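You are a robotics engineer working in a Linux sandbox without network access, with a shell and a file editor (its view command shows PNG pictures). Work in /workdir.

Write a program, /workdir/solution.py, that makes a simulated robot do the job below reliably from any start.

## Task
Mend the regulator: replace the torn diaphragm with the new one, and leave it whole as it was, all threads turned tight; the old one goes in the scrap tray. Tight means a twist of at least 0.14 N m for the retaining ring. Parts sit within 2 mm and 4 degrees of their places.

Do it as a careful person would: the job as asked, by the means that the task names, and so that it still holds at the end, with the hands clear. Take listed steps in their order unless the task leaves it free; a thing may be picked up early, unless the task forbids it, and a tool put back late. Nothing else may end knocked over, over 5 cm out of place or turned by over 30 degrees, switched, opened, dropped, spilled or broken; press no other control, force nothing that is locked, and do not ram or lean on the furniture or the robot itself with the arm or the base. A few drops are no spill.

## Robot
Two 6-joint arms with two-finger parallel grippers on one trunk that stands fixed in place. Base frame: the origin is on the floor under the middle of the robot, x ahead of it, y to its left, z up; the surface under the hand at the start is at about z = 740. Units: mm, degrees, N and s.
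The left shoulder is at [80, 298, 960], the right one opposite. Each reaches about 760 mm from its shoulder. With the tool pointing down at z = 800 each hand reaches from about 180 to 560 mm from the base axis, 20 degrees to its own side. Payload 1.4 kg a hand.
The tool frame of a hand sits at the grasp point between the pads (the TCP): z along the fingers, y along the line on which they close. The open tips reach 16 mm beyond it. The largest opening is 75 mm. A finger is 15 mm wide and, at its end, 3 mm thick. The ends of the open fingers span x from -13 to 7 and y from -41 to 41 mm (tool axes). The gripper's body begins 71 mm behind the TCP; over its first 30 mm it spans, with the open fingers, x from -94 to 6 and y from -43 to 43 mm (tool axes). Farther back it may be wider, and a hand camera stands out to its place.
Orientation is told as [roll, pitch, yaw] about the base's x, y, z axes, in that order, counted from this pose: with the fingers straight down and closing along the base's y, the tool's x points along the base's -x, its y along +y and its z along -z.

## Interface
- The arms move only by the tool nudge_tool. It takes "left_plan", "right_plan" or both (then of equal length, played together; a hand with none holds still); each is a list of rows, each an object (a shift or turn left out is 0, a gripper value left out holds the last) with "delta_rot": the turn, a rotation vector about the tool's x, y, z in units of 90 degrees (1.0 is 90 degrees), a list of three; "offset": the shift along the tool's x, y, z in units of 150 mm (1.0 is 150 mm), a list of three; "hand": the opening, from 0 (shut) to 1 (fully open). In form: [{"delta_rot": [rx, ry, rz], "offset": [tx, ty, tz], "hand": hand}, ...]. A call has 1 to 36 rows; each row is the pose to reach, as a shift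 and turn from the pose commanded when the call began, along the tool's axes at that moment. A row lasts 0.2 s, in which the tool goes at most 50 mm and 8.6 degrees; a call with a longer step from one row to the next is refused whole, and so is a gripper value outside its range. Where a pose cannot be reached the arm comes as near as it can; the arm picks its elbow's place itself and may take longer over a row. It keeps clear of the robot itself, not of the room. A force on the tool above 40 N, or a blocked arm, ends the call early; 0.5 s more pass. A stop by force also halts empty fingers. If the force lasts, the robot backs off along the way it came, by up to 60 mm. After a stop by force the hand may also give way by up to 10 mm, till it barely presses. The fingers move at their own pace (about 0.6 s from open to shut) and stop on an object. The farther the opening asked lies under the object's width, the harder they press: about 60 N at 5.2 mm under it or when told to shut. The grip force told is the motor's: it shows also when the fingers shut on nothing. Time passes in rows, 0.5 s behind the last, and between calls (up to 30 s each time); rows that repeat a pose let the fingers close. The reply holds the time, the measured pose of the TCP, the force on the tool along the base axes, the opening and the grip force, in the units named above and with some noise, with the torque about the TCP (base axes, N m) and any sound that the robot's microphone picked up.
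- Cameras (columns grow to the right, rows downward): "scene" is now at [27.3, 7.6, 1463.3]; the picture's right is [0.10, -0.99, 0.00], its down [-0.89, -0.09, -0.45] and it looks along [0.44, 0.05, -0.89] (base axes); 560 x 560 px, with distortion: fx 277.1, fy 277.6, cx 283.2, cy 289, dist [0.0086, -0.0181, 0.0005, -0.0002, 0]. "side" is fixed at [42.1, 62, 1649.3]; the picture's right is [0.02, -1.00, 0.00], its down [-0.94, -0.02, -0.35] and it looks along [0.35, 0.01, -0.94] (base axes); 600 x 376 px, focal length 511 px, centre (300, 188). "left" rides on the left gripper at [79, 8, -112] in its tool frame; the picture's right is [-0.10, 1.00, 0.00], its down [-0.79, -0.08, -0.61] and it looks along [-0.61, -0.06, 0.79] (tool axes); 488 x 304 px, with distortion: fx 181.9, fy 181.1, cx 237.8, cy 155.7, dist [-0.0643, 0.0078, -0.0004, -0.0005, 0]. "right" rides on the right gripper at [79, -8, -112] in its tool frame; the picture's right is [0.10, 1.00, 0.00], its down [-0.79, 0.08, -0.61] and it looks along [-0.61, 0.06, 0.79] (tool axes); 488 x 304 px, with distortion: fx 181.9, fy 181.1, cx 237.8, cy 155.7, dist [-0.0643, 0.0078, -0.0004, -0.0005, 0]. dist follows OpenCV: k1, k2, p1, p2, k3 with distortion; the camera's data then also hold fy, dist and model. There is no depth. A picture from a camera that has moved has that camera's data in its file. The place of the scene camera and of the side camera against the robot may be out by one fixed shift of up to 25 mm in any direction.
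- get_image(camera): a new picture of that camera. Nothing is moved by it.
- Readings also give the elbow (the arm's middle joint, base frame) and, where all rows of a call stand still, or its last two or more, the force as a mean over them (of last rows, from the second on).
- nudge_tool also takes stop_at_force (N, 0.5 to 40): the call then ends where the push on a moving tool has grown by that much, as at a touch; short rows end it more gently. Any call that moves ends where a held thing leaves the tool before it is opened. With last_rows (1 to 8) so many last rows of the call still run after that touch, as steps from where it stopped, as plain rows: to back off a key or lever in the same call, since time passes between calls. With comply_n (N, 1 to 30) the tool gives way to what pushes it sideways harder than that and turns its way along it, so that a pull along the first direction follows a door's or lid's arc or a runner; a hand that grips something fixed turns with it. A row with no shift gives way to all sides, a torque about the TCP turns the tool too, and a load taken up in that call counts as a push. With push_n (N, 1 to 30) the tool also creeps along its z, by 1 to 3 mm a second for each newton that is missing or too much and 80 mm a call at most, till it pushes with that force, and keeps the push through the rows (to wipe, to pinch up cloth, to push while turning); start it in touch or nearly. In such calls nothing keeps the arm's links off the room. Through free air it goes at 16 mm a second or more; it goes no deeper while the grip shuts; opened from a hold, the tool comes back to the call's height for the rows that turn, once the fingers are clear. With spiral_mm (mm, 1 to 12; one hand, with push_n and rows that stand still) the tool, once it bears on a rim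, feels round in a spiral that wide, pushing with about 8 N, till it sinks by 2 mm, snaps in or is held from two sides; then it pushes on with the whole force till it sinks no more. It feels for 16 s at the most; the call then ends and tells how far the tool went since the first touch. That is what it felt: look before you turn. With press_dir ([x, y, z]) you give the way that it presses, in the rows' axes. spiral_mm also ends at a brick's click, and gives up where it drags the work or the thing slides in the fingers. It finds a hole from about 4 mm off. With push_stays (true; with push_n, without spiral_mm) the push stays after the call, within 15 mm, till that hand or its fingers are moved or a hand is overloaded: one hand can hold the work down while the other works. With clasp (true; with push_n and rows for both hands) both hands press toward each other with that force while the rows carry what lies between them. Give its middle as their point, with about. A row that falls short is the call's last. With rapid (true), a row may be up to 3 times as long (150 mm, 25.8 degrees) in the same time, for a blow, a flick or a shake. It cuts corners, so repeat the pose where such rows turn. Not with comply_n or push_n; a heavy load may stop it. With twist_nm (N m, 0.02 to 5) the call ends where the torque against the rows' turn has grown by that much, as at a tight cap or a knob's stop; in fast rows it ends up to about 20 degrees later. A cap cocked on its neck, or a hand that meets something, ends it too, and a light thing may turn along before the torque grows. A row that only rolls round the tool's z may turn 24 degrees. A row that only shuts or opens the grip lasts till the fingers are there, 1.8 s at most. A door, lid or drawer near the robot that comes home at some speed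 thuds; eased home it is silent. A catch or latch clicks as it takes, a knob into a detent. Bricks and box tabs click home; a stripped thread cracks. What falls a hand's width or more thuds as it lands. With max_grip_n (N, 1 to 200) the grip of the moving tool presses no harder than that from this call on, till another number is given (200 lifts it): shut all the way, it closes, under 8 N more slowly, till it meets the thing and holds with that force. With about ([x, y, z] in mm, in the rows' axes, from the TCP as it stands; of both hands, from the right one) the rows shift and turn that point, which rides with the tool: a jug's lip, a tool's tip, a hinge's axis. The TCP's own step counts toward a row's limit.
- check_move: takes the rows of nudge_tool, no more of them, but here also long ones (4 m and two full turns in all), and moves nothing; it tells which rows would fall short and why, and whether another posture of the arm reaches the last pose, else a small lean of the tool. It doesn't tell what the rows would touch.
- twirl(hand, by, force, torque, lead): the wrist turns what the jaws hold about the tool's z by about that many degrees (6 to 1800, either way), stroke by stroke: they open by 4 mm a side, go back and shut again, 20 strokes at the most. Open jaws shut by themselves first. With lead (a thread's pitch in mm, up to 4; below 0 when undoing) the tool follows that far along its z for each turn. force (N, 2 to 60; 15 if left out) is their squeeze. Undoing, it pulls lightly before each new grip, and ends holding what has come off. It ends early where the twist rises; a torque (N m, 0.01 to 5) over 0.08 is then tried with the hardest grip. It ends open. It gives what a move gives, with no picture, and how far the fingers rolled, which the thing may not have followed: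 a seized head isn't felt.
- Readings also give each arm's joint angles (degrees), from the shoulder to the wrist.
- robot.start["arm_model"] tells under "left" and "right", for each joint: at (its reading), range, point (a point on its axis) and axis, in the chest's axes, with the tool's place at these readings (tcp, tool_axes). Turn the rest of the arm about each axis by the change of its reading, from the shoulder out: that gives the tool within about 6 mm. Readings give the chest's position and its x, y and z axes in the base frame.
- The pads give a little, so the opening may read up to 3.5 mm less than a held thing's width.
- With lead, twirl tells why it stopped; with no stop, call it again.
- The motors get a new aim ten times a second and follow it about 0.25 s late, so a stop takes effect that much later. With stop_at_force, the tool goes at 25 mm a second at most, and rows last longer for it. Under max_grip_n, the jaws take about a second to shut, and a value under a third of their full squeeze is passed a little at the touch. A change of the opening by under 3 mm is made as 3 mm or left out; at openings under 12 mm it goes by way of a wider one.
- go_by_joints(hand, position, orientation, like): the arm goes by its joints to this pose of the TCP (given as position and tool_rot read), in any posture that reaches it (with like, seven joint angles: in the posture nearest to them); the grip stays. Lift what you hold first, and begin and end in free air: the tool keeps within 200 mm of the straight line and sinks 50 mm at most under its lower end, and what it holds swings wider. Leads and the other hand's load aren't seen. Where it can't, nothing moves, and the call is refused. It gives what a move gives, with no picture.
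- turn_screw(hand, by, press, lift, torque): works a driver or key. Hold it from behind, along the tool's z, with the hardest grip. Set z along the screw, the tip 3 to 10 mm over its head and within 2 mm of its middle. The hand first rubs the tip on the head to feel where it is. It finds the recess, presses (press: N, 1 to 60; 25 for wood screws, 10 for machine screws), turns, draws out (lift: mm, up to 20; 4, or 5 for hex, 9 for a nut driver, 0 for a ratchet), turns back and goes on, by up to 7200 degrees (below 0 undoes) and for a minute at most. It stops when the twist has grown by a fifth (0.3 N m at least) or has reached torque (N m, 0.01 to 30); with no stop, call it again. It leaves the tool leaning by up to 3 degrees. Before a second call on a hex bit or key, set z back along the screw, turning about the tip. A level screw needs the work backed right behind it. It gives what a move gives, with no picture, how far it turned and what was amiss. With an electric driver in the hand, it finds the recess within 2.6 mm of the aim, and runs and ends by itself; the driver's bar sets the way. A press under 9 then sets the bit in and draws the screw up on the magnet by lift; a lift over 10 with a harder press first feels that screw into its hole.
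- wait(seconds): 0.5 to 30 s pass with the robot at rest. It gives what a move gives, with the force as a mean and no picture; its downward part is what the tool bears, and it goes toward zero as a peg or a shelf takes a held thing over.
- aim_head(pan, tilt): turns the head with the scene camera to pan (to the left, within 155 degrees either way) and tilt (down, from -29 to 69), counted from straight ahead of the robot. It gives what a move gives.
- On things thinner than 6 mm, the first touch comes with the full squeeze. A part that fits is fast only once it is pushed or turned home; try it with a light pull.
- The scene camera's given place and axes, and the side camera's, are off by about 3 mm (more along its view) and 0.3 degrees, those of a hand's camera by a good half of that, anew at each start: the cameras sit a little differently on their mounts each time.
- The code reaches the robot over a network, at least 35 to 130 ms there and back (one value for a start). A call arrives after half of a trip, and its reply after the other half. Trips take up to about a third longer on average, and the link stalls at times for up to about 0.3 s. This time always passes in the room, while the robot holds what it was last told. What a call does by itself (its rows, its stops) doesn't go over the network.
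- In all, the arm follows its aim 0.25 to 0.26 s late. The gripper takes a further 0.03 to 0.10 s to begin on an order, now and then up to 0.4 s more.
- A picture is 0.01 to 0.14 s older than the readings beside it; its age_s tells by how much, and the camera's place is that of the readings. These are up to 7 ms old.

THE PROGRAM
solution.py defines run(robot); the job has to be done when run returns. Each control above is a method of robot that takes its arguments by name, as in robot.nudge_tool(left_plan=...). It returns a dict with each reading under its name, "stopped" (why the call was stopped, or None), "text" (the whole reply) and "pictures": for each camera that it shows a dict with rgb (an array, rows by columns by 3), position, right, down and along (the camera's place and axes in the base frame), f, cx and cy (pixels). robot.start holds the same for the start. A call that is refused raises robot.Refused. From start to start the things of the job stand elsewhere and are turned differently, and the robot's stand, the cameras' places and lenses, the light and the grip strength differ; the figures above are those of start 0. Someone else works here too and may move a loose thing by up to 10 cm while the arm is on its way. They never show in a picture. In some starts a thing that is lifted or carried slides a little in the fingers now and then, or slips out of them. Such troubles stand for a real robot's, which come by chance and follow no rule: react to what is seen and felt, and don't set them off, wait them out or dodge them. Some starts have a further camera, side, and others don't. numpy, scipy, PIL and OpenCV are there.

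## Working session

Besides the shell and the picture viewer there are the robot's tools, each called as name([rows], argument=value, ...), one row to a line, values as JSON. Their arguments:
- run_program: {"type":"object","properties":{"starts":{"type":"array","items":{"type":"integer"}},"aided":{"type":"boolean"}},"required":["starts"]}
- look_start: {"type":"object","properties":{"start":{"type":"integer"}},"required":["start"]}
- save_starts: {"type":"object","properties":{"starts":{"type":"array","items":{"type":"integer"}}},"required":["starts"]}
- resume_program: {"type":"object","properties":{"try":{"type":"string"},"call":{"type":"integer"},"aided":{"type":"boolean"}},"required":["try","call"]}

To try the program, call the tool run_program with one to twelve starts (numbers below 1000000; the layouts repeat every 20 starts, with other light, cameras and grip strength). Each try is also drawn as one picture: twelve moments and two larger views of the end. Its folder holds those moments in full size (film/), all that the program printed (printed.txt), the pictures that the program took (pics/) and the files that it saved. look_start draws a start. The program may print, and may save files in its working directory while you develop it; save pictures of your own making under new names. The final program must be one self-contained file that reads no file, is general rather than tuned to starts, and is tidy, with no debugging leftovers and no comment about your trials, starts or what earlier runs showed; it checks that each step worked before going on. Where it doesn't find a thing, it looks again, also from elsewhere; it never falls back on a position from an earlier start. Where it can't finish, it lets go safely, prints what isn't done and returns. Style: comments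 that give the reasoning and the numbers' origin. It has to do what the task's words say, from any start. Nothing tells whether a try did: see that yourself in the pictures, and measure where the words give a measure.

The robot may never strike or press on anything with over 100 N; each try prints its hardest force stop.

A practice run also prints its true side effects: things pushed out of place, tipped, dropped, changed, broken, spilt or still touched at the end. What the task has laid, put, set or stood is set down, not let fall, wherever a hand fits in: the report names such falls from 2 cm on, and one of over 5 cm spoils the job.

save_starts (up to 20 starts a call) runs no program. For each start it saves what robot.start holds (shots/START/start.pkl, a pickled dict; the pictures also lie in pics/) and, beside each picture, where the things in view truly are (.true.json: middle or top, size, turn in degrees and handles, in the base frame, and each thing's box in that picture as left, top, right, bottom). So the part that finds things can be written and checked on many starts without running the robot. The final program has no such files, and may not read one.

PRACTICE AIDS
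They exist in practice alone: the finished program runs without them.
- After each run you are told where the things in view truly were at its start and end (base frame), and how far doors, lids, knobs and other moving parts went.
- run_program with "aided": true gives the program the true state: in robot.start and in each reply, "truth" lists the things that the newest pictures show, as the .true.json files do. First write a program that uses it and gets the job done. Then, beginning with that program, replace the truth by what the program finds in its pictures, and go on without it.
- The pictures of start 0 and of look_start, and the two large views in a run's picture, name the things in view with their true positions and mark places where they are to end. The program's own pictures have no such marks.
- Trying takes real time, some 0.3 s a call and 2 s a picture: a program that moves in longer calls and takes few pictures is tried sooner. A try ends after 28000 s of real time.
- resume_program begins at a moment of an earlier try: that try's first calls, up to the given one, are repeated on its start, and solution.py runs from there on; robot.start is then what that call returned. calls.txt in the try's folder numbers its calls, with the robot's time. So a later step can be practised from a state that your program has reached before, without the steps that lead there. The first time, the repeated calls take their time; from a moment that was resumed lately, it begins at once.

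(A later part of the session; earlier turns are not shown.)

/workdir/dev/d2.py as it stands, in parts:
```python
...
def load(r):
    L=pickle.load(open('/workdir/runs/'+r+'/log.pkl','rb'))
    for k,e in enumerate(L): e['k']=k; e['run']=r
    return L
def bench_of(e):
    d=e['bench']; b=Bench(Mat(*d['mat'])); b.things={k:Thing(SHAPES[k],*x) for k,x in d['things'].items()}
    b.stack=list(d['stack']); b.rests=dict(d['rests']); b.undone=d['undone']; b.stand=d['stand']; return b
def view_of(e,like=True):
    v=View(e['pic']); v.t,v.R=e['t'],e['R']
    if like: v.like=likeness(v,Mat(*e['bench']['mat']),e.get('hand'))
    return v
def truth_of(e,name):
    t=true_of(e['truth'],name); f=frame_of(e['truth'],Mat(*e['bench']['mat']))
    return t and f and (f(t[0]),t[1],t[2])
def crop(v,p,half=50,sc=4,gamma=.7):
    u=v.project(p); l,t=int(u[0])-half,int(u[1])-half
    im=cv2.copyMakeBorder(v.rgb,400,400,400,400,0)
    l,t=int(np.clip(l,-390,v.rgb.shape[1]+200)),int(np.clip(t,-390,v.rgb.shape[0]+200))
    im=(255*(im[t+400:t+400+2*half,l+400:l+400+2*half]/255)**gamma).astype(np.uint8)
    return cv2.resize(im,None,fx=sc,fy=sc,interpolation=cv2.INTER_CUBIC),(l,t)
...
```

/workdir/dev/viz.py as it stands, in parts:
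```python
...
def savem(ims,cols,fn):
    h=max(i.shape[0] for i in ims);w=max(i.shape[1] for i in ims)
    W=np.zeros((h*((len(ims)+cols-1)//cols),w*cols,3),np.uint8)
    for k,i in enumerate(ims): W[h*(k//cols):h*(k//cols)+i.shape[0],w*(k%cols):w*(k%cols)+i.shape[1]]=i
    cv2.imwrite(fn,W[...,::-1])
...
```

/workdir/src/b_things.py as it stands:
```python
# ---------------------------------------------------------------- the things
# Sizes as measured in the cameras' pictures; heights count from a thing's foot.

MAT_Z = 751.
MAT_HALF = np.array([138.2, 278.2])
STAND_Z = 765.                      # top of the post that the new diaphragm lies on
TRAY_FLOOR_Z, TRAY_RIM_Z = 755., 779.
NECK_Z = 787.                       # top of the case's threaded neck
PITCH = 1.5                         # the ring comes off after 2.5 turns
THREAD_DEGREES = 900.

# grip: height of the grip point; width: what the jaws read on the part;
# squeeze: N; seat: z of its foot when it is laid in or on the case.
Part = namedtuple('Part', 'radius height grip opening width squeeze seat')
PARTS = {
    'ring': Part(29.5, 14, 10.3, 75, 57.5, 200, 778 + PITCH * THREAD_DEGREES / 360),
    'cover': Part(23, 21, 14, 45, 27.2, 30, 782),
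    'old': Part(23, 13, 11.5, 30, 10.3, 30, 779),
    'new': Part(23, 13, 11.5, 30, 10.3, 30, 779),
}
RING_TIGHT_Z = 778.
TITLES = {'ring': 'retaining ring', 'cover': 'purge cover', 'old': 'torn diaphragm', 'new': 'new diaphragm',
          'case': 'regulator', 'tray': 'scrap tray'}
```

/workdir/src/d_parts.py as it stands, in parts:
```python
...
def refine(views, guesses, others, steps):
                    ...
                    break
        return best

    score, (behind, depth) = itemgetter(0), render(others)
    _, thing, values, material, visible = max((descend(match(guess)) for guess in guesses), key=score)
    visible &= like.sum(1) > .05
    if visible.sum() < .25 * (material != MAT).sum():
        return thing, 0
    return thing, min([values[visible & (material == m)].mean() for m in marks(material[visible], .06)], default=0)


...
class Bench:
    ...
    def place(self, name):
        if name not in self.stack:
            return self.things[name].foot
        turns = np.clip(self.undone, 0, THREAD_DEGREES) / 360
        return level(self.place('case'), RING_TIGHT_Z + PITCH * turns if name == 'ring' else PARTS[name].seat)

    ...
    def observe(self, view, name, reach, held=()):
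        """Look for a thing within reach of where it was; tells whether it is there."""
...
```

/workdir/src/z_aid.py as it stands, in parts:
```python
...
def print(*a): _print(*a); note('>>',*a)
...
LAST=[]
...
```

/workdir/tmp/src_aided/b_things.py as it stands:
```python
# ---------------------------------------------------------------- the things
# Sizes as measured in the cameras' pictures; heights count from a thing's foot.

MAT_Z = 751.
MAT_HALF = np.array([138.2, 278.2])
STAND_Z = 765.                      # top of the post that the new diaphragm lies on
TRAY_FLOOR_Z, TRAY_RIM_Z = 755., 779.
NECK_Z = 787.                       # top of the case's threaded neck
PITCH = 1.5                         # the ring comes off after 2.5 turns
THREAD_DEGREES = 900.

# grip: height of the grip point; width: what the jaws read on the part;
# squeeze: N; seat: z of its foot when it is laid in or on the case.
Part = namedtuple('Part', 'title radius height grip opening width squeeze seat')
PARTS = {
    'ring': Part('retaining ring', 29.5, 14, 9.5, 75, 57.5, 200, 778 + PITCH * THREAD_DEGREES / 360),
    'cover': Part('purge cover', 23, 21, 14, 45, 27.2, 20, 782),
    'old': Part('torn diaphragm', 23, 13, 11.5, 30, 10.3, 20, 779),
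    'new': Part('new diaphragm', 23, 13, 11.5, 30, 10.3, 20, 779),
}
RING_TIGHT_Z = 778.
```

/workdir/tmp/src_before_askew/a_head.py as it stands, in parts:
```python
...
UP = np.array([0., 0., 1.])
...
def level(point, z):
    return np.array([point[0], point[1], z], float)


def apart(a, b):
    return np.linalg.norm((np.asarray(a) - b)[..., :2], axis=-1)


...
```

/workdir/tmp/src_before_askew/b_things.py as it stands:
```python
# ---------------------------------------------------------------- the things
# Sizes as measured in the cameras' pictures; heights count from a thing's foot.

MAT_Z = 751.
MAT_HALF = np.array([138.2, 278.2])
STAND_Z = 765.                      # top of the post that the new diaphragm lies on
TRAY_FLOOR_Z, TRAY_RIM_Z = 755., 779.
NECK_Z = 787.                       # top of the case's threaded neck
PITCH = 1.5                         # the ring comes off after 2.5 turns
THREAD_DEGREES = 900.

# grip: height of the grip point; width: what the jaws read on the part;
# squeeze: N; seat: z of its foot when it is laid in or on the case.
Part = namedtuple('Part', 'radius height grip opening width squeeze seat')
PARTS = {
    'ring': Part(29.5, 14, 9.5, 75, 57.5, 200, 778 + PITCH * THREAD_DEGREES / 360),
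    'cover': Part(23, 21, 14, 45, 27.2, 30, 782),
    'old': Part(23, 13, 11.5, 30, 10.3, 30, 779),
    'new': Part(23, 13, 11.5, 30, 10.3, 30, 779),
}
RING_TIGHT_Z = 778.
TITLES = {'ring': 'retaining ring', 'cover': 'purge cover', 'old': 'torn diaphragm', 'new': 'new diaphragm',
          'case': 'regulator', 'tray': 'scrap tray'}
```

```bash
cd /workdir; grep -E "SLIDE|TRIAL|>>|TRI |STEP|!!" runs/024_start27/notes.txt | cut -c1-200; echo; grep -E "SLIDE|TRIAL|>>|TRI |STEP|!!|held new" runs/024_start32/notes.txt | cut -c1-200
```

```text
STEP 0.0 find the work
STEP 5.5 take the retaining ring off
STEP 155.6 lift the purge cover out
STEP 175.6 put the torn diaphragm in the scrap tray
STEP 199.3 t
STEP 199.3 put the new diaphragm in
SLIDE new inj [ 2.9 -0.9 -1.8] total [ 2.8 -0.1 -1.5] high -0.8
TRIAL new ok True true (array([ 0.4,  0.7, 28. ]), 0) #38
STEP 229.7 t
STEP 246.9 put the purge cover back
SLIDE new inj [ 1.2 -1.8  2.3] total [ 1.5 -2.6  2.2] high 0.1
TRIAL new ok True true (array([ 0.2,  0.8, 28. ]), 0) #48
STEP 272.9 t
STEP 289.2 t
SLIDE new inj [ 2.6 -0.6  1. ] total [ 2.8 -1.2  1.2] high -0.5
TRIAL new ok True true (array([ 0.1,  0.4, 28. ]), 0) #58
STEP 315.0 t
STEP 331.9 t
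SLIDE new inj [ 3.8 -0.2 -0.9] total [ 4.4  0.1 -1.1] high -0.2
TRIAL new ok True true (array([ 0.1,  1.1, 28. ]), 0) #68
STEP 358.6 t
STEP 374.6 t
SLIDE new inj [-0.5  0.4  1.2] total [-0.4 -0.5  1.5] high -0.1
TRIAL new ok True true (array([-1.,  1., 28.]), 0) #78
STEP 404.3 t
STEP 420.6 t
SLIDE new inj [-2.9  2.3 -1.3] total [-2.8  3.3 -1.8] high -0.2
TRIAL new ok True true (array([-0.1,  0.9, 28. ]), 0) #88
STEP 448.1 t
STEP 464.9 t
SLIDE new inj None total False high 0.1
STEP 495.8 t
STEP 495.8 t
SLIDE cover inj [ 4.   2.  -0.8] total [4.1 2.1 0.4] high 3.6
SLIDE cover inj None total False high -1.0
TRIAL cover ok True true (array([-0.1,  1.1, 31. ]), 0) #107
STEP 542.8 t
STEP 560.3 t
SLIDE cover inj [ 0.6 -0.9  0.8] total [ 1.  -1.1  2.5] high -1.6
TRIAL cover ok True true (array([ 0.9,  0.4, 31. ]), 0) #117
STEP 590.3 t
STEP 607.5 t
SLIDE cover inj [-0.6  0.4  0.7] total [0.1 0.1 1.4] high -1.2
TRIAL cover ok True true (array([-0.1,  1.7, 31. ]), 0) #127
STEP 634.4 t
STEP 653.0 t
SLIDE cover inj [ 3.1 -0.6  2.9] total [ 3.9 -0.3  4.3] high -1.2
TRIAL cover ok True true (array([ 0.9,  0.4, 31. ]), 0) #137
STEP 678.6 t
STEP 695.7 t
SLIDE cover inj [1.1 1.2 0.2] total [1.6 1.4 1.5] high -1.4
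TRIAL cover ok True true (array([-0.1,  0.7, 31. ]), 0) #147
STEP 726.6 t
STEP 744.8 t
SLIDE cover inj [ 0.8 -2.8 -0.2] total [ 2.  -2.1  1. ] high 2.7
>> Trouble: the purge cover does not lie as it should.
TRIAL cover ok False true (array([-0.1,  1. , 31. ]), 7) #157
STEP 770.3 t
STEP 774.8 t
STEP 793.2 t
SLIDE cover inj [-0.1  2.5  2.3] total [1.  3.8 3.5] high 7.5
SLIDE cover inj None total False high -0.9
TRIAL cover ok True true (array([-0. ,  0.9, 31. ]), 0) #172
STEP 837.6 t
STEP 860.1 t
SLIDE cover inj [-1.5  5.6  0.1] total [-0.9  6.6  1.5] high 6.3
SLIDE cover inj None total False high -1.3
TRIAL cover ok True true (array([-0. ,  0.9, 31. ]), 0) #185
STEP 908.8 t
STEP 927.8 t
SLIDE cover inj [ 2.8 -1.4 -0.2] total [ 2.9 -0.7  1.1] high -1.5
TRIAL cover ok True true (array([ 1. , -0.1, 31. ]), 0) #195
STEP 954.0 t
STEP 971.3 t
SLIDE cover inj None total False high -1.2
STEP 999.4 t
STEP 999.4 t
SLIDE ring inj [ 1.6 -2.  -2.8] total [ 1.3 -0.7 -2.6] high -0.8
TRIAL ring ok True true (array([ 0.1, -0.2, 31. ]), 0) #211
STEP 1032.7 t
>> Trouble: there is no free place on the mat.
>> Trouble: there is no free place on the mat.
>> Trouble: there is no free place on the mat.

STEP 0.0 find the work
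STEP 5.6 take the retaining ring off
STEP 158.0 lift the purge cover out
STEP 178.6 put the torn diaphragm in the scrap tray
STEP 211.5 t
STEP 211.5 put the new diaphragm in
   #39 held new [ 1.2 -0.8  9.7] slid 0.8 tilt 1.5 share 0.46 False err [0.1 0.8 0.9] tilt 0
   #40 held new [ 1.2 -0.8  9.7] slid 0.8 tilt 2.2 share 0.38 True err [-0.4  1.1  0.1] tilt 0
>> Trouble: the new diaphragm has shifted in the fingers.
TRIAL new ok False true (array([-3.5, -1.6, 40. ]), 0) #40
STEP 229.4 t
   #41 held new [ 1.2 -0.8  9.7] slid 0.8 tilt 1.5 share 0.44 True err [-0.1 -0.1  0.2] tilt 0
STEP 238.7 put the purge cover back
STEP 238.7 t
   #45 held new [ 1.3 -0.2 10.4] slid 0.8 tilt 3.0 share 0.50 False err [-0.9  0.8  1.2] tilt 0
   #46 held new [ 1.1 -1.5 10.2] slid 1.8 tilt 4.5 share 0.45 False err [-0.9 -0.   1. ] tilt 0
SLIDE new inj [ 0.2  0.8 -4.2] total [-1.7  1.5 -5.2] high 0.3
TRIAL new ok True true (array([-1.1,  0.2, 28. ]), 0) #48
STEP 263.9 t
   #51 held new [ 1.  -1.  11.1] slid 3.4 tilt 1.5 share 0.53 False err [ 0.4 -0.  -0. ] tilt 1
STEP 281.2 t
   #55 held new [ 3.3 -0.5 11.8] slid 0.7 tilt 3.0 share 0.52 False err [ 0.9  0.4 -0.2] tilt 1
   #56 held new [ 3.3 -0.5 11.8] slid 0.7 tilt 3.0 share 0.44 True err [-0.5  1.5 -1.9] tilt 0
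>> Trouble: the new diaphragm has shifted in the fingers.
TRIAL new ok False true (array([-0.1,  0.2, 44. ]), 0) #56
STEP 294.1 t
   #57 held new [ 1.3 -1.  10.7] slid 2.0 tilt 3.0 share 0.54 False err [ 0.1 -0.3 -0.3] tilt 0
STEP 303.4 t
STEP 303.4 t
   #61 held new [ 2.3 -1.3  9.8] slid 1.3 tilt 3.0 share 0.52 False err [-0.6  1.4  1. ] tilt 0
   #62 held new [ 1.8 -1.   9.6] slid 1.0 tilt 2.2 share 0.48 False err [0.2 0.9 0.2] tilt 0
SLIDE new inj [ 2.3 -1.4 -0.2] total [ 0.4 -1.9 -0.4] high 0.1
TRIAL new ok True true (array([-0.9,  0.7, 28. ]), 0) #64
STEP 328.7 t
   #67 held new [ 1.5 -0.7 11.2] slid 1.7 tilt 1.5 share 0.54 False err [ 0.1 -0.   0.3] tilt 0
STEP 347.6 t
   #71 held new [ 1.2 -0.7  9.5] slid 0.9 tilt 2.2 share 0.53 False err [-0.3  0.8  0.8] tilt 0
   #72 held new [ 1.2 -0.7  9.5] slid 0.9 tilt 1.5 share 0.41 True err [-0.2  0.3  0.6] tilt 0
>> Trouble: the new diaphragm has shifted in the fingers.
TRIAL new ok False true (array([-0.9,  0.7, 40. ]), 0) #72
STEP 358.4 t
   #73 held new [ 0.7 -1.   9.3] slid 1.4 tilt 2.2 share 0.49 False err [-0.3  0.4 -0. ] tilt 0
STEP 367.5 t
STEP 367.5 t
   #77 held new [ 2.2 -0.8 10.5] slid 0.8 tilt 3.0 share 0.53 False err [0.3 0.8 0.7] tilt 0
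   #78 held new [ 1.7 -1.5 10.3] slid 1.5 tilt 3.0 share 0.47 False err [-0.2  0.1 -0.3] tilt 0
SLIDE new inj [ 1.1 -1.3  0.6] total [-0.9 -1.6  0.9] high 0.0
TRIAL new ok True true (array([-0.4, -0.4, 28. ]), 0) #80
STEP 393.4 t
   #83 held new [ 1.2 -0.8 10.5] slid 1.5 tilt 1.5 share 0.50 False err [ 0.2 -0.   1.8] tilt 0
STEP 410.4 t
   #87 held new [ 1.9 -0.8  9.3] slid 0.8 tilt 2.2 share 0.51 False err [-0.4  1.1  0.7] tilt 0
   #88 held new [ 1.9 -0.8  9.3] slid 0.8 tilt 3.7 share 0.43 True err [ 0.3 -0.5  2.3] tilt 0
>> Trouble: the new diaphragm has shifted in the fingers.
   #89 held new [ 1.9 -0.8  9.3] slid 0.8 tilt 0.7 share 0.43 True err [-1.   1.3 -1.2] tilt 0
   #93 held new [ 0.8 -0.8  9.8] slid 0.9 tilt 1.5 share 0.46 False err [-0.3  0.5 -0. ] tilt 0
   #94 held new [ 0.8 -0.8  9.8] slid 0.9 tilt 1.5 share 0.38 True err [ 1.4 -0.4  0.9] tilt 0
>> Trouble: the new diaphragm has shifted in the fingers.
   #95 held new [ 0.8 -0.8  9.8] slid 0.9 tilt 1.5 share 0.42 True err [-0.1  0.9 -0.8] tilt 0
   #99 held new [ 3.  -1.  14.3] slid 1.8 tilt 3.0 share 0.64 False err [-0.1  1.   0. ] tilt 1
   #100 held new [ 3.  -0.5 14.3] slid 1.6 tilt 3.0 share 0.61 False err [0.2 0.5 0.2] tilt 1
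SLIDE new inj None total False high -0.3
STEP 480.2 t
STEP 480.2 t
SLIDE cover inj [-0.8 -0.1  0.2] total [-1.6 -1.4  0.8] high -1.0
TRIAL cover ok True true (array([-0.4, -0.2, 31. ]), 0) #108
STEP 509.9 t
STEP 529.1 t
SLIDE cover inj [-0.1 -0.2 -0.2] total [-1.   0.   0.6] high -1.0
TRIAL cover ok True true (array([-0.1,  0.3, 31. ]), 0) #118
STEP 556.7 t
STEP 574.7 t
SLIDE cover inj [-1.3 -3.9  1.2] total [-2.2 -4.8  1.5] high 4.0
SLIDE cover inj None total False high -1.7
TRIAL cover ok True true (array([ 0.1,  0. , 31. ]), 0) #131
STEP 620.8 t
STEP 638.8 t
SLIDE cover inj [ 0.2 -0.9 -2.8] total [-0.5 -0.5 -2.6] high -1.8
TRIAL cover ok True true (array([ 0.1,  0. , 31. ]), 0) #141
STEP 665.0 t
STEP 685.7 t
SLIDE cover inj [ 3.   4.7 -0.9] total [ 2.   4.8 -0.5] high 7.0
SLIDE cover inj None total False high 0.6
TRIAL cover ok True true (array([-0.7, -0.2, 31. ]), 0) #158
STEP 737.0 t
STEP 757.7 t
SLIDE cover inj [ 0.4 -1.8  0.9] total [-0.6 -2.5  1.6] high -0.4
TRIAL cover ok True true (array([ 0.3, -0.2, 31. ]), 0) #168
STEP 785.4 t
STEP 804.5 t
SLIDE cover inj [-1.  -1.1 -0.1] total [-1.6 -1.2  0.3] high -0.8
TRIAL cover ok True true (array([-0.2,  0.1, 31. ]), 0) #180
STEP 835.1 t
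STEP 855.6 t
SLIDE cover inj [-2.4 -0.5  1.8] total [-2.1 -1.3  2.7] high 2.7
TRIAL cover ok True true (array([-0.6,  0.4, 31. ]), 0) #190
STEP 884.1 t
STEP 903.7 t
SLIDE cover inj [-0.3 -1.1  0.7] total [-0.8 -2.3  1. ] high -1.0
TRIAL cover ok True true (array([-1.2, -0. , 31. ]), 0) #200
STEP 930.9 t
STEP 951.9 t
SLIDE cover inj None total False high -1.2
STEP 978.7 t
STEP 978.7 t
SLIDE ring inj [ 2.4 -0.  -0.3] total [ 2.  -1.3 -0.6] high 0.4
TRIAL ring ok True true (array([-0.2,  1. , 31. ]), 0) #216
STEP 1010.4 t
>> Trouble: there is no free place on the mat.
>> Trouble: there is no free place on the mat.
>> Trouble: there is no free place on the mat.
```

```bash
cd /workdir; tail -75 runs/024_start27/notes.txt | cut -c1-200
```

```text
  push 3       t967 right [ 401.8 -123.4  762.4] aim [-0.4 -0.4 -0.6] yaw 27 F [-1.  -0.7  5.9] Tz 0.01 w 27.0 27.4
   #199 see cover OK 0.89 [ 403.3 -122.5  751. ] mat err [ 0.4 -1.1  0. ] tilt 0 edges 122
STEP 971.3 t
   #200 see cover OK 0.89 [ 403.6 -122.8  751. ] mat err [ 0.7 -1.4  0. ] tilt 0 edges 124
   #201 see cover OK 0.88 [ 403.8 -123.   751. ] mat err [ 0.9 -1.6  0. ] tilt 0 edges 115
  grasp cover  t977 right [ 403.3 -124.1  763. ] aim [-0.5 -1.1 -2. ] yaw 27 F [-1.  -0.6  0. ] Tz -0.01 w 27.0 26.3
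   #202 held cover [ 2.   1.3 12.1] slid 1.3 tilt 0.0 share 0.87 False err [ 0.3 -0.4 -0.2] tilt 0
   #202 see case OK 0.85 [347.  -53.3 751. ] -11 err [0.2 0.1 0. ] tilt 0 yawerr 1 edges 156
   #203 held cover [ 2.8 -0.2 12.5] slid 1.3 tilt 1.5 share 0.88 False err [-0.1 -2.1 -1.1] tilt 0
   #203 see case OK 0.57 [347.  -53.8 751. ] -11 err [ 0.2 -0.4  0. ] tilt 0 yawerr 2 edges 153
  push 1       t990 right [348.1 -52.5 798.7] aim [-0.3 -0.3 -1. ] yaw 41 F [1.6 1.  0.8] Tz -0.02 w 27.0 26.2
  push 1       t992 right [345.5 -54.3 799. ] aim [ 3.5  3.5 -0.8] yaw 41 F [ 1.4  0.9 -0.6] Tz 0.02 w 27.0 26.0
  push 1       t994 right [345.7 -54.3 795. ] aim [ 1.2  1.3 -1.8] yaw 41 F [-0.1 -1.3  0.8] Tz 0.00 w 27.0 26.1
  push 3       t995 right [347.  -54.2 793.6] aim [ 1.8  0.8 -1.2] yaw 41 F [-1.6 -1.9  2.6] Tz -0.03 w 27.0 26.3
SLIDE cover inj None total False high -1.2
   #204 see cover OK 0.84 [343.5 -58.6 791. ] askew err [-4.3 -5.2  9. ] tilt 0 edges 158
   #205 see case OK 0.89 [347.7 -55.3 751. ] -14 err [ 0.1 -1.1  0. ] tilt 0 yawerr 2 edges 159
  SITS cover True off 0.9 tilt 3.1 true (array([ 0.1,  0.8, 31. ]), 0)
STEP 999.4 t
STEP 999.4 t
   #206 see ring OK 0.89 [363.6  67.1 751. ] mat err [ 1.1 -0.5  0. ] tilt 0 edges 122
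   #207 see ring OK 0.83 [363.3  67.1 751. ] mat err [ 0.8 -0.5  0. ] tilt 0 edges 110
  grasp ring   t1010 right [363.1  67.5 763.2] aim [-0.2  0.4  1.9] yaw 50 F [ 0.8  1.6 -0.6] Tz -0.03 w 58.0 56.4
   #208 held ring [ 2.9 -0.7 11.8] slid 0.7 tilt 1.5 share 0.90 False err [ 1.  -1.5 -0.5] tilt 0
   #208 see case OK 0.83 [347.5 -55.1 751. ] -13 err [-0.2 -0.8  0. ] tilt 0 yawerr 2 edges 150
   #209 held ring [ 2.3 -0.8 11.5] slid 1.1 tilt 0.7 share 0.90 False err [ 0.6 -1.3 -0.2] tilt 0
   #209 see case OK 0.75 [347.2 -54.8 751. ] -14 err [-0.4 -0.6  0. ] tilt 0 yawerr 2 edges 154
  push 1       t1024 right [345.7 -55.5 796.7] aim [0.8 2.8 0.7] yaw 40 F [0.3 0.6 2. ] Tz 0.01 w 58.0 56.0
  push 1       t1026 right [347.3 -54.3 796.1] aim [-4.1 -1.5  0.1] yaw 40 F [-1.3 -1.2  2.1] Tz 0.00 w 58.0 56.9
  push 1       t1027 right [348.8 -53.5 793. ] aim [-2.4 -0.5  0.1] yaw 41 F [-1.2 -0.3  1.6] Tz -0.04 w 58.0 56.3
  push 3       t1028 right [348.7 -53.6 792.6] aim [-1.8  0.1  2. ] yaw 40 F [-2.  -0.1  7.9] Tz -0.02 w 58.0 56.1
SLIDE ring inj [ 1.6 -2.  -2.8] total [ 1.3 -0.7 -2.6] high -0.8
   #210 see ring OK 0.88 [347.8 -55.1 778. ] askew err [ 2.   0.4 -4. ] tilt 0 edges 164
   #211 see case OK 0.91 [345.7 -56.1 751. ] -14 err [ 0.1 -0.8  0. ] tilt 0 yawerr 2 edges 163
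  SITS ring True off 0.7 tilt 0.8 true (array([ 0.1, -0.2, 31. ]), 0)
TRIAL ring ok True true (array([ 0.1, -0.2, 31. ]), 0) #211
STEP 1032.7 t
   #212 see case OK 0.85 [345.7 -56.1 751. ] -14 err [ 0.1 -0.8  0. ] tilt 0 yawerr 1 edges 164
   #213 see case OK 0.86 [346.5 -56.6 751. ] -14 err [ 0.8 -1.3  0. ] tilt 0 yawerr 2 edges 160
  grasp ring   t1040 right [345.2 -56.4 790.5] aim [-1.2  0.2 -1.6] yaw 41 F [-0.3 -0.8 -0.5] Tz 0.00 w 58.0 55.9
   #214 held ring [1.6 0.  8.9] slid 0.5 tilt 1.5 share 0.80 False err [ 0.3 -1.1 -0.2] tilt 1
   #214 see case OK 0.90 [345.5 -53.1 751. ] -14 err [ 1.8  5.2 -8. ] tilt 1 yawerr 2 edges 144
   #215 held ring [1.1 0.3 8.7] slid 0.3 tilt 1.5 share 0.59 False err [ 0.7 -0.9  0.1] tilt 0
   bare 0.25 [353.3  57.3 751. ]
   #216 held ring [-3.6 -1.   5.9] slid 5.6 tilt 21.0 share 0.65 True err [4.  1.  4.1] tilt 0
   bare 0.35 [403.4  32.4 751. ]
   #217 held ring [ 1.3 -0.2  9. ] slid 0.4 tilt 0.0 share 0.55 False err [ 0.5 -0.9  0.1] tilt 1
   bare 0.07 [308.4  37.2 751. ]
   #218 held ring [-2.6  0.   6.7] slid 4.3 tilt 16.5 share 0.75 True err [3.8 0.5 2.6] tilt 1
   bare 0.35 [ 403.7 -122.6  751. ]
   #219 held ring [1.4 1.  9.2] slid 1.2 tilt 0.7 share 0.81 False err [-0.5  1.2 -0.6] tilt 0
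   bare 0.12 [ 318.7 -137.7  751. ]
>> Trouble: there is no free place on the mat.
   #220 held ring [1.  0.8 9. ] slid 0.8 tilt 1.5 share 0.58 False err [ 1.7 -0.3 -0.8] tilt 0
   bare 0.27 [353.3  57.3 751. ]
   #221 held ring [-3.8 -0.5  6.2] slid 5.5 tilt 24.0 share 0.66 True err [5.  1.4 3.2] tilt 0
   bare 0.36 [403.4  32.4 751. ]
   #222 held ring [ 1.7 -0.5  9.7] slid 1.3 tilt 0.0 share 0.54 False err [ 0.1 -0.5 -0. ] tilt 1
   bare 0.05 [308.4  37.2 751. ]
   #223 held ring [-2.4  1.2  7.3] slid 4.0 tilt 16.5 share 0.76 True err [4.  0.7 2.7] tilt 1
   bare 0.41 [ 403.7 -122.6  751. ]
   #224 held ring [ 1.2 -0.   9.6] slid 0.9 tilt 1.5 share 0.77 False err [ 0.3  0.6 -1. ] tilt 1
   bare 0.09 [ 318.7 -137.7  751. ]
>> Trouble: there is no free place on the mat.
   #225 held ring [0.8 0.2 9.3] slid 0.8 tilt 1.5 share 0.58 False err [ 0.6 -0.1 -1. ] tilt 0
   bare 0.26 [353.3  57.3 751. ]
   #226 held ring [-4.4 -1.   6.3] slid 6.1 tilt 24.0 share 0.62 True err [5.  1.5 3.8] tilt 0
   bare 0.36 [403.4  32.4 751. ]
   #227 held ring [ 1.1 -0.5  9.8] slid 1.2 tilt 0.0 share 0.53 False err [ 1.3 -0.3 -0.7] tilt 0
   bare 0.08 [308.4  37.2 751. ]
   #228 held ring [-3.3  1.   7.3] slid 4.7 tilt 18.0 share 0.74 True err [4.  1.5 2.7] tilt 1
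   bare 0.40 [ 403.7 -122.6  751. ]
   #229 held ring [1.  0.2 9.9] slid 1.3 tilt 0.0 share 0.80 False err [ 0.4  1.  -0.9] tilt 0
   bare 0.11 [ 318.7 -137.7  751. ]
>> Trouble: there is no free place on the mat.
```

```bash
cd /workdir; cat > tmp/h.py <<'E'
import sys; sys.path.insert(0,'/workdir/dev')
from d2 import *
L=load('024_start32'); ims=[]
PAL=np.uint8([[120,140,170],[0,0,0],[255,255,0],[0,0,255],[200,160,100],[200,200,200],[255,0,0]])
for k in (39,40,56,72,94):
    e=L[k]; v=view_of(e); t=truth_of(e,'new')
    im,(l,tp)=crop(v,t[0]+5*UP,45,3); ims.append(im)
for k in (39,40,56,72,94):
    e=L[k]; v=view_of(e); t=truth_of(e,'new'); v.rgb=(v.like[...,:7]@PAL.astype(np.float32))
    im,(l,tp)=crop(v,t[0]+5*UP,45,3,1); ims.append(im)
savem(ims,5,'tmp/a.png')
E
python tmp/h.py
```

```text
(no output)
```

View /workdir/tmp/a.png

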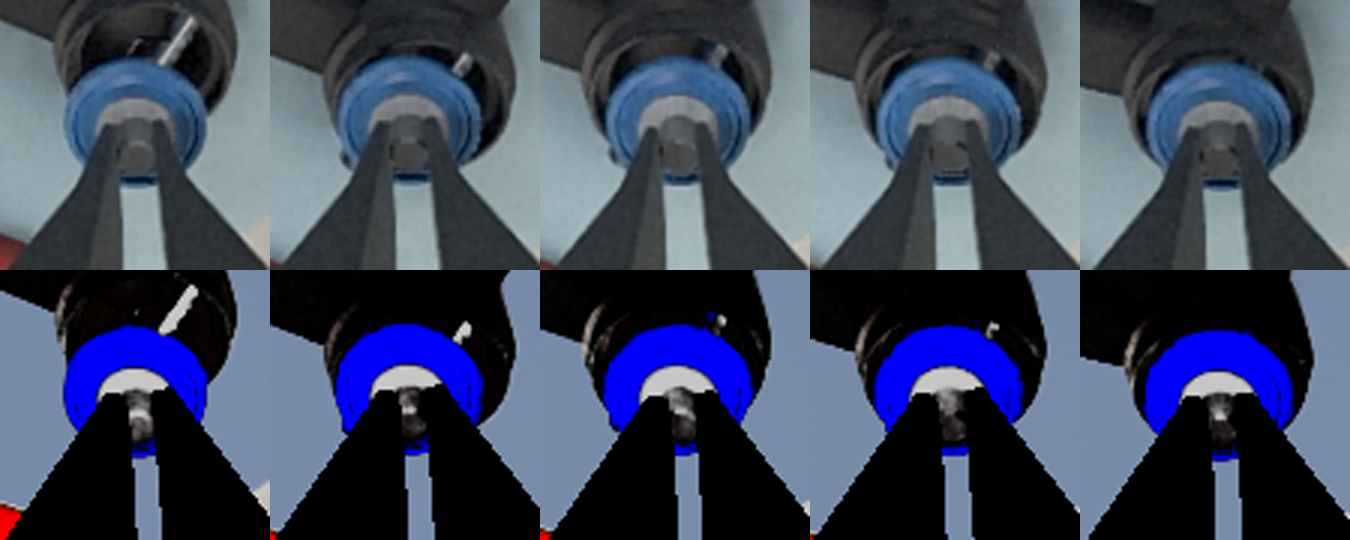

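```bash
cd /workdir; for n in new old cover ring case tray; do echo -n "see $n: "; cat runs/02[1-4]*/notes.txt | grep -E "see $n (OK|MISSED)" | awk '{print $5}' | sort -n | head -12 | tr '\n' ' '; echo;  echo -n "held $n: "; cat runs/02[1-4]*/notes.txt | grep -E "held $n" | sed 's/.*share //' | awk '{print $1}' | sort -n | head -12 | tr '\n' ' '; echo; done; grep -E "MISSED" runs/02[1-4]*/notes.txt | cut -c1-170 | head -20
```

```text
see new: 0.73 0.75 0.75 0.76 0.77 0.77 0.77 0.77 0.77 0.77 0.77 0.78 
held new: 0.38 0.38 0.41 0.42 0.43 0.43 0.44 0.44 0.45 0.46 0.46 0.47 
see old: 0.80 0.81 0.83 0.83 0.83 0.84 
held old: 0.41 0.52 0.57 0.63 0.63 0.64 
see cover: 0.38 0.38 0.39 0.39 0.39 0.39 0.39 0.39 0.39 0.41 0.41 0.41 
held cover: 0.60 0.60 0.62 0.84 0.85 0.85 0.85 0.85 0.85 0.85 0.85 0.85 
see ring: 0.54 0.56 0.61 0.65 0.66 0.66 0.70 0.71 0.73 0.79 0.81 0.82 
held ring: 0.53 0.54 0.55 0.55 0.57 0.58 0.58 0.58 0.58 0.59 0.59 0.60 
see case: 0.00 0.00 0.00 0.00 0.11 0.19 0.24 0.43 0.46 0.47 0.48 0.48 
held case: 
see tray: 0.78 0.80 0.81 0.82 0.83 0.84 0.86 0.86 0.87 0.87 0.87 0.88 
held tray: 
runs/022_start30/notes.txt:   #189 see cover MISSED 0.43 [485.8 288.8 751. ] mat err [ 2.  -4.8 26. ] tilt 125 edges 100
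runs/022_start30/notes.txt:   #190 see cover MISSED 0.41 [483.8 288.8 751. ] mat err [-0.  -4.8 26. ] tilt 125 edges 117
runs/022_start30/notes.txt:   #191 see cover MISSED 0.39 [484.3 288.8 751. ] mat err [ 0.5 -4.8 26. ] tilt 125 edges 117
runs/022_start30/notes.txt:   #192 see cover MISSED 0.44 [485.6 288.8 751. ] mat err [ 1.7 -4.8 26. ] tilt 125 edges 101
runs/022_start30/notes.txt:   #193 see cover MISSED 0.42 [483.8 288.8 751. ] mat err [-0.  -4.8 26. ] tilt 125 edges 120
runs/022_start30/notes.txt:   #194 see cover MISSED 0.39 [483.8 288.8 751. ] mat err [-0.  -4.8 26. ] tilt 125 edges 120
runs/022_start30/notes.txt:   #195 see cover MISSED 0.43 [485.6 288.8 751. ] mat err [ 1.7 -4.8 26. ] tilt 125 edges 101
runs/022_start30/notes.txt:   #196 see cover MISSED 0.42 [483.8 288.8 751. ] mat err [-0.  -4.8 26. ] tilt 125 edges 118
runs/022_start30/notes.txt:   #197 see cover MISSED 0.39 [483.8 288.8 751. ] mat err [-0.  -4.8 26. ] tilt 125 edges 118
runs/022_start30/notes.txt:   #198 see cover MISSED 0.43 [486.1 288.8 751. ] mat err [ 2.2 -4.8 26. ] tilt 125 edges 101
runs/022_start30/notes.txt:   #199 see cover MISSED 0.41 [483.3 288.8 751. ] mat err [-0.5 -4.8 26. ] tilt 125 edges 118
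runs/022_start30/notes.txt:   #200 see cover MISSED 0.39 [483.8 288.8 751. ] mat err [-0.  -4.8 26. ] tilt 125 edges 118
runs/022_start30/notes.txt:   #201 see cover MISSED 0.43 [485.6 288.8 751. ] mat err [ 1.7 -4.8 26. ] tilt 125 edges 102
runs/022_start30/notes.txt:   #202 see cover MISSED 0.41 [483.6 288.8 751. ] mat err [-0.3 -4.8 26. ] tilt 125 edges 118
runs/022_start30/notes.txt:   #203 see cover MISSED 0.39 [484.1 288.8 751. ] mat err [ 0.2 -4.8 26. ] tilt 125 edges 118
runs/022_start30/notes.txt:   #204 see cover MISSED 0.43 [485.1 288.8 751. ] mat err [ 1.2 -4.8 26. ] tilt 125 edges 102
runs/022_start30/notes.txt:   #205 see cover MISSED 0.42 [483.8 288.8 751. ] mat err [-0.  -4.8 26. ] tilt 125 edges 119
runs/022_start30/notes.txt:   #206 see cover MISSED 0.38 [483.8 288.8 751. ] mat err [-0.  -4.8 26. ] tilt 125 edges 119
runs/022_start30/notes.txt:   #207 see cover MISSED 0.43 [485.3 288.8 751. ] mat err [ 1.5 -4.8 26. ] tilt 125 edges 101
runs/022_start30/notes.txt:   #208 see cover MISSED 0.42 [483.6 288.8 751. ] mat err [-0.3 -4.8 26. ] tilt 125 edges 120
```

```bash
cd /workdir; grep -E "see case" runs/02[1-4]*/notes.txt | awk '$6<0.56' | cut -c1-170 | head -40; grep -E "see ring" runs/02[1-4]*/notes.txt | awk '$6<0.7' | cut -c1-170
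```

```text
runs/022_start30/notes.txt:   #7 see case OK 0.55 [396.1 -24.7 751. ] 2 err [ 0.5 -0.7  0. ] tilt 0 yawerr 2 edges 150
runs/022_start30/notes.txt:   #19 see case OK 0.50 [395.4 -27.7 751. ] 8 err [ 0.1 -0.4  0. ] tilt 0 yawerr 2 edges 143
runs/024_start27/notes.txt:   #103 see case MISSED 0.00 [341.  -48.3 751. ] -6 err [1.1 0.6 2. ] tilt 3 yawerr 2 edges 144
runs/024_start27/notes.txt:   #115 see case OK 0.55 [341.2 -49.8 751. ] -6 err [ 0.4 -0.2  0. ] tilt 0 yawerr 1 edges 154
runs/024_start27/notes.txt:   #168 see case MISSED 0.00 [346.7 -53.1 751. ] -9 err [-0.1 -0.6  0. ] tilt 0 yawerr 1 edges 147
runs/024_start27/notes.txt:   #181 see case MISSED 0.00 [347.  -53.3 751. ] -10 err [ 0.2 -0.2  0. ] tilt 0 yawerr 2 edges 142
runs/024_start27/notes.txt:   #183 see case OK 0.53 [346.7 -53.3 751. ] -10 err [-0.1 -0.2  0. ] tilt 0 yawerr 2 edges 153
runs/024_start27/notes.txt:   #192 see case OK 0.54 [346.2 -53.3 751. ] -11 err [-0.6 -0.2  0. ] tilt 0 yawerr 1 edges 154
runs/024_start32/notes.txt:   #106 see case OK 0.46 [325.6  25.9 751. ] 23 err [-1.2  1.5  0. ] tilt 0 yawerr -2 edges 149
runs/024_start32/notes.txt:   #115 see case OK 0.48 [326.3  26.7 751. ] 24 err [-0.3  2.   0. ] tilt 0 yawerr -1 edges 152
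runs/024_start32/notes.txt:   #116 see case OK 0.50 [325.8  27.2 751. ] 24 err [-0.8  2.5  0. ] tilt 0 yawerr -1 edges 150
runs/024_start32/notes.txt:   #127 see case MISSED 0.00 [325.8  26.7 751. ] 25 err [-1.5  0.5  0. ] tilt 0 yawerr -2 edges 145
runs/024_start32/notes.txt:   #128 see case OK 0.53 [326.1  28.2 751. ] 26 err [-1.2  2.   0. ] tilt 0 yawerr -1 edges 151
runs/024_start32/notes.txt:   #129 see case OK 0.48 [326.3  27.4 751. ] 25 err [-1.   1.2  0. ] tilt 0 yawerr -2 edges 148
runs/024_start32/notes.txt:   #139 see case OK 0.52 [326.3  28.7 751. ] 28 err [-0.6  2.   0. ] tilt 0 yawerr -2 edges 149
runs/024_start32/notes.txt:   #149 see case MISSED 0.24 [326.6  27.2 751. ] 26 err [-0.4  0.5  0. ] tilt 0 yawerr -3 edges 148
runs/024_start32/notes.txt:   #152 see case MISSED 0.11 [326.3  27.7 751. ] 26 err [-0.6  1.   0. ] tilt 0 yawerr -3 edges 143
runs/024_start32/notes.txt:   #154 see case MISSED 0.43 [326.8  27.9 751. ] 28 err [-0.1  1.2  0. ] tilt 0 yawerr -2 edges 147
runs/024_start32/notes.txt:   #166 see case OK 0.55 [327.1  28.7 751. ] 27 err [-0.7  1.7  0. ] tilt 0 yawerr -3 edges 149
runs/024_start32/notes.txt:   #176 see case MISSED 0.19 [327.1  28.4 751. ] 28 err [-0.7  1.5  0. ] tilt 0 yawerr -2 edges 145
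runs/024_start32/notes.txt:   #188 see case OK 0.51 [326.8  29.4 751. ] 30 err [-0.4  0.8  0. ] tilt 0 yawerr -3 edges 150
runs/024_start32/notes.txt:   #208 see case OK 0.47 [324.8  31.7 751. ] 36 err [-1.4  0.9  0. ] tilt 0 yawerr -3 edges 150
runs/021_start25/notes.txt:   #49 see ring OK 0.61 [374.6  44.3 751. ] mat err [-0.7 -0.7  0. ] tilt 0 edges 124
runs/021_start25/notes.txt:   #50 see ring OK 0.54 [374.6  44.3 751. ] mat err [-0.7 -0.7  0. ] tilt 0 edges 111
runs/022_start23/notes.txt:   #24 see ring OK 0.56 [461.6 129.7 751. ] mat err [-0.5 -0.3  0. ] tilt 0 edges 82
runs/022_start30/notes.txt:   #24 see ring OK 0.66 [ 331.7 -128.3  751. ] mat err [-0.5 -0.5  0. ] tilt 0 edges 172
runs/024_start32/notes.txt:   #211 see ring OK 0.66 [361.8 122.5 751. ] mat err [-0.1 -0.3  0. ] tilt 0 edges 86
runs/024_start32/notes.txt:   #212 see ring OK 0.65 [361.8 123.  751. ] mat err [-0.1  0.2  0. ] tilt 0 edges 85
```

```bash
cd /workdir; sed -i 's/marks(material\[visible\], .06)/marks(material[visible], .2)/' src/d_parts.py
cat > tmp/false.py <<'E'
import sys; sys.path.insert(0,'/workdir/dev')
from d2 import *
import d2,collections
_r=d2.refine; LAST=[]
def rf(*a): r=_r(*a); LAST.append(r); return r
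d2.refine=rf
S=collections.defaultdict(list); rng=np.random.default_rng(0)
for r in sys.argv[1:]:
  L=load(r)
  for e in L[2:110:2]:
    if e['cam']=='scene' or 'hand' not in e or e['held']: continue
    v=view_of(e)
    for n in ('ring','cover','old','new','case','tray'):
        b=bench_of(e); b.rests={k:('askew' if x=='neck' else x) for k,x in b.rests.items()}
        if n in b.stack: continue
        p=b.place(n); t=truth_of(e,n)
        q=level(e['hand'][0]+rng.uniform(-60,60,3),p[2])
        if apart(p,q)<200 or (t and apart(t[0],q)<200):
            continue
        b.things[n]=b.things[n]._replace(foot=q); b.observe(v,n,110); th,sh=LAST[-1]
        if apart(th.foot,p)>30: S[n].append((round(float(sh),2),r[9:],e['k'],th.foot.round().tolist()))
for n,s in S.items(): print(n,len(s),sorted(s)[::-1][:6])
E
(python tmp/false.py 021_start25 021_start28 022_start23 > tmp/o1.txt 2>&1 &  python tmp/false.py 022_start30 024_start27 024_start32 > tmp/o2.txt 2>&1; wait); cat tmp/o1.txt tmp/o2.txt
```

```text
tray 45 [(0.59, '25', 62, [513.0, -134.0, 751.0]), (0.47, '25', 48, [527.0, -122.0, 751.0]), (0.42, '23', 104, [480.0, -103.0, 751.0]), (0.42, '23', 74, [484.0, -121.0, 751.0]), (0.29, '25', 54, [521.0, -121.0, 751.0]), (0.22, '25', 20, [516.0, -111.0, 751.0])]
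new 5 [(0.0, '28', 36, [428.0, -86.0, 755.0]), (0.0, '28', 28, [391.0, 114.0, 778.0]), (0.0, '25', 36, [520.0, -173.0, 755.0]), (0.0, '25', 26, [572.0, -11.0, 791.0]), (0.0, '23', 36, [473.0, -176.0, 755.0])]
ring 17 [(0.92, '23', 66, [245.0, -27.0, 765.0]), (0.91, '28', 36, [468.0, -138.0, 791.0]), (0.9, '25', 36, [625.0, -136.0, 751.0]), (0.9, '23', 36, [576.0, -137.0, 751.0]), (0.54, '23', 76, [424.0, -150.0, 765.0]), (0.52, '23', 98, [422.0, -146.0, 765.0])]
case 1 [(0.0, '25', 36, [633.0, -81.0, 751.0])]
cover 3 [(0.04, '23', 36, [526.0, -209.0, 791.0]), (0.0, '28', 38, [442.0, 263.0, 751.0]), (0.0, '25', 38, [556.0, 159.0, 751.0])]
old 35 [(0.07, '25', 50, [294.0, 82.0, 791.0]), (0.05, '25', 44, [295.0, -2.0, 791.0]), (0.02, '28', 60, [515.0, 126.0, 791.0]), (0.01, '28', 48, [484.0, 74.0, 791.0]), (0.01, '25', 66, [573.0, -6.0, 791.0]), (0.0, '28', 66, [400.0, 99.0, 765.0])]
tray 50 [(0.34, '32', 20, [352.0, -119.0, 751.0]), (0.17, '32', 26, [365.0, -129.0, 751.0]), (0.06, '27', 24, [498.0, 66.0, 751.0]), (0.02, '27', 10, [499.0, -37.0, 751.0]), (0.02, '27', 6, [497.0, -85.0, 751.0]), (0.01, '32', 102, [497.0, -38.0, 751.0])]
new 7 [(0.0, '32', 36, [366.0, -185.0, 755.0]), (0.0, '30', 32, [430.0, -217.0, 755.0]), (0.0, '30', 28, [395.0, -26.0, 778.0]), (0.0, '30', 26, [484.0, 24.0, 791.0]), (0.0, '30', 24, [214.0, -116.0, 791.0]), (0.0, '27', 32, [370.0, -233.0, 755.0])]
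case 3 [(0.45, '27', 34, [259.0, 275.0, 751.0]), (0.44, '30', 32, [530.0, -221.0, 751.0]), (0.0, '32', 36, [465.0, -67.0, 751.0])]
ring 37 [(0.98, '30', 106, [412.0, 278.0, 765.0]), (0.98, '30', 68, [392.0, 272.0, 778.0]), (0.98, '30', 38, [352.0, 257.0, 791.0]), (0.96, '30', 94, [496.0, 111.0, 791.0]), (0.96, '30', 90, [405.0, 271.0, 778.0]), (0.95, '30', 96, [489.0, 118.0, 791.0])]
cover 37 [(0.02, '30', 86, [520.0, 44.0, 765.0]), (0.01, '30', 106, [489.0, 129.0, 791.0]), (0.01, '30', 84, [487.0, 14.0, 791.0]), (0.0, '32', 102, [361.0, -92.0, 765.0]), (0.0, '32', 98, [299.0, -180.0, 751.0]), (0.0, '32', 96, [299.0, -183.0, 751.0])]
old 41 [(0.01, '32', 104, [308.0, 304.0, 791.0]), (0.0, '32', 108, [369.0, 113.0, 751.0]), (0.0, '32', 102, [326.0, 25.0, 778.0]), (0.0, '32', 84, [295.0, -78.0, 751.0]), (0.0, '32', 82, [326.0, 22.0, 778.0]), (0.0, '32', 80, [326.0, 22.0, 778.0])]
```

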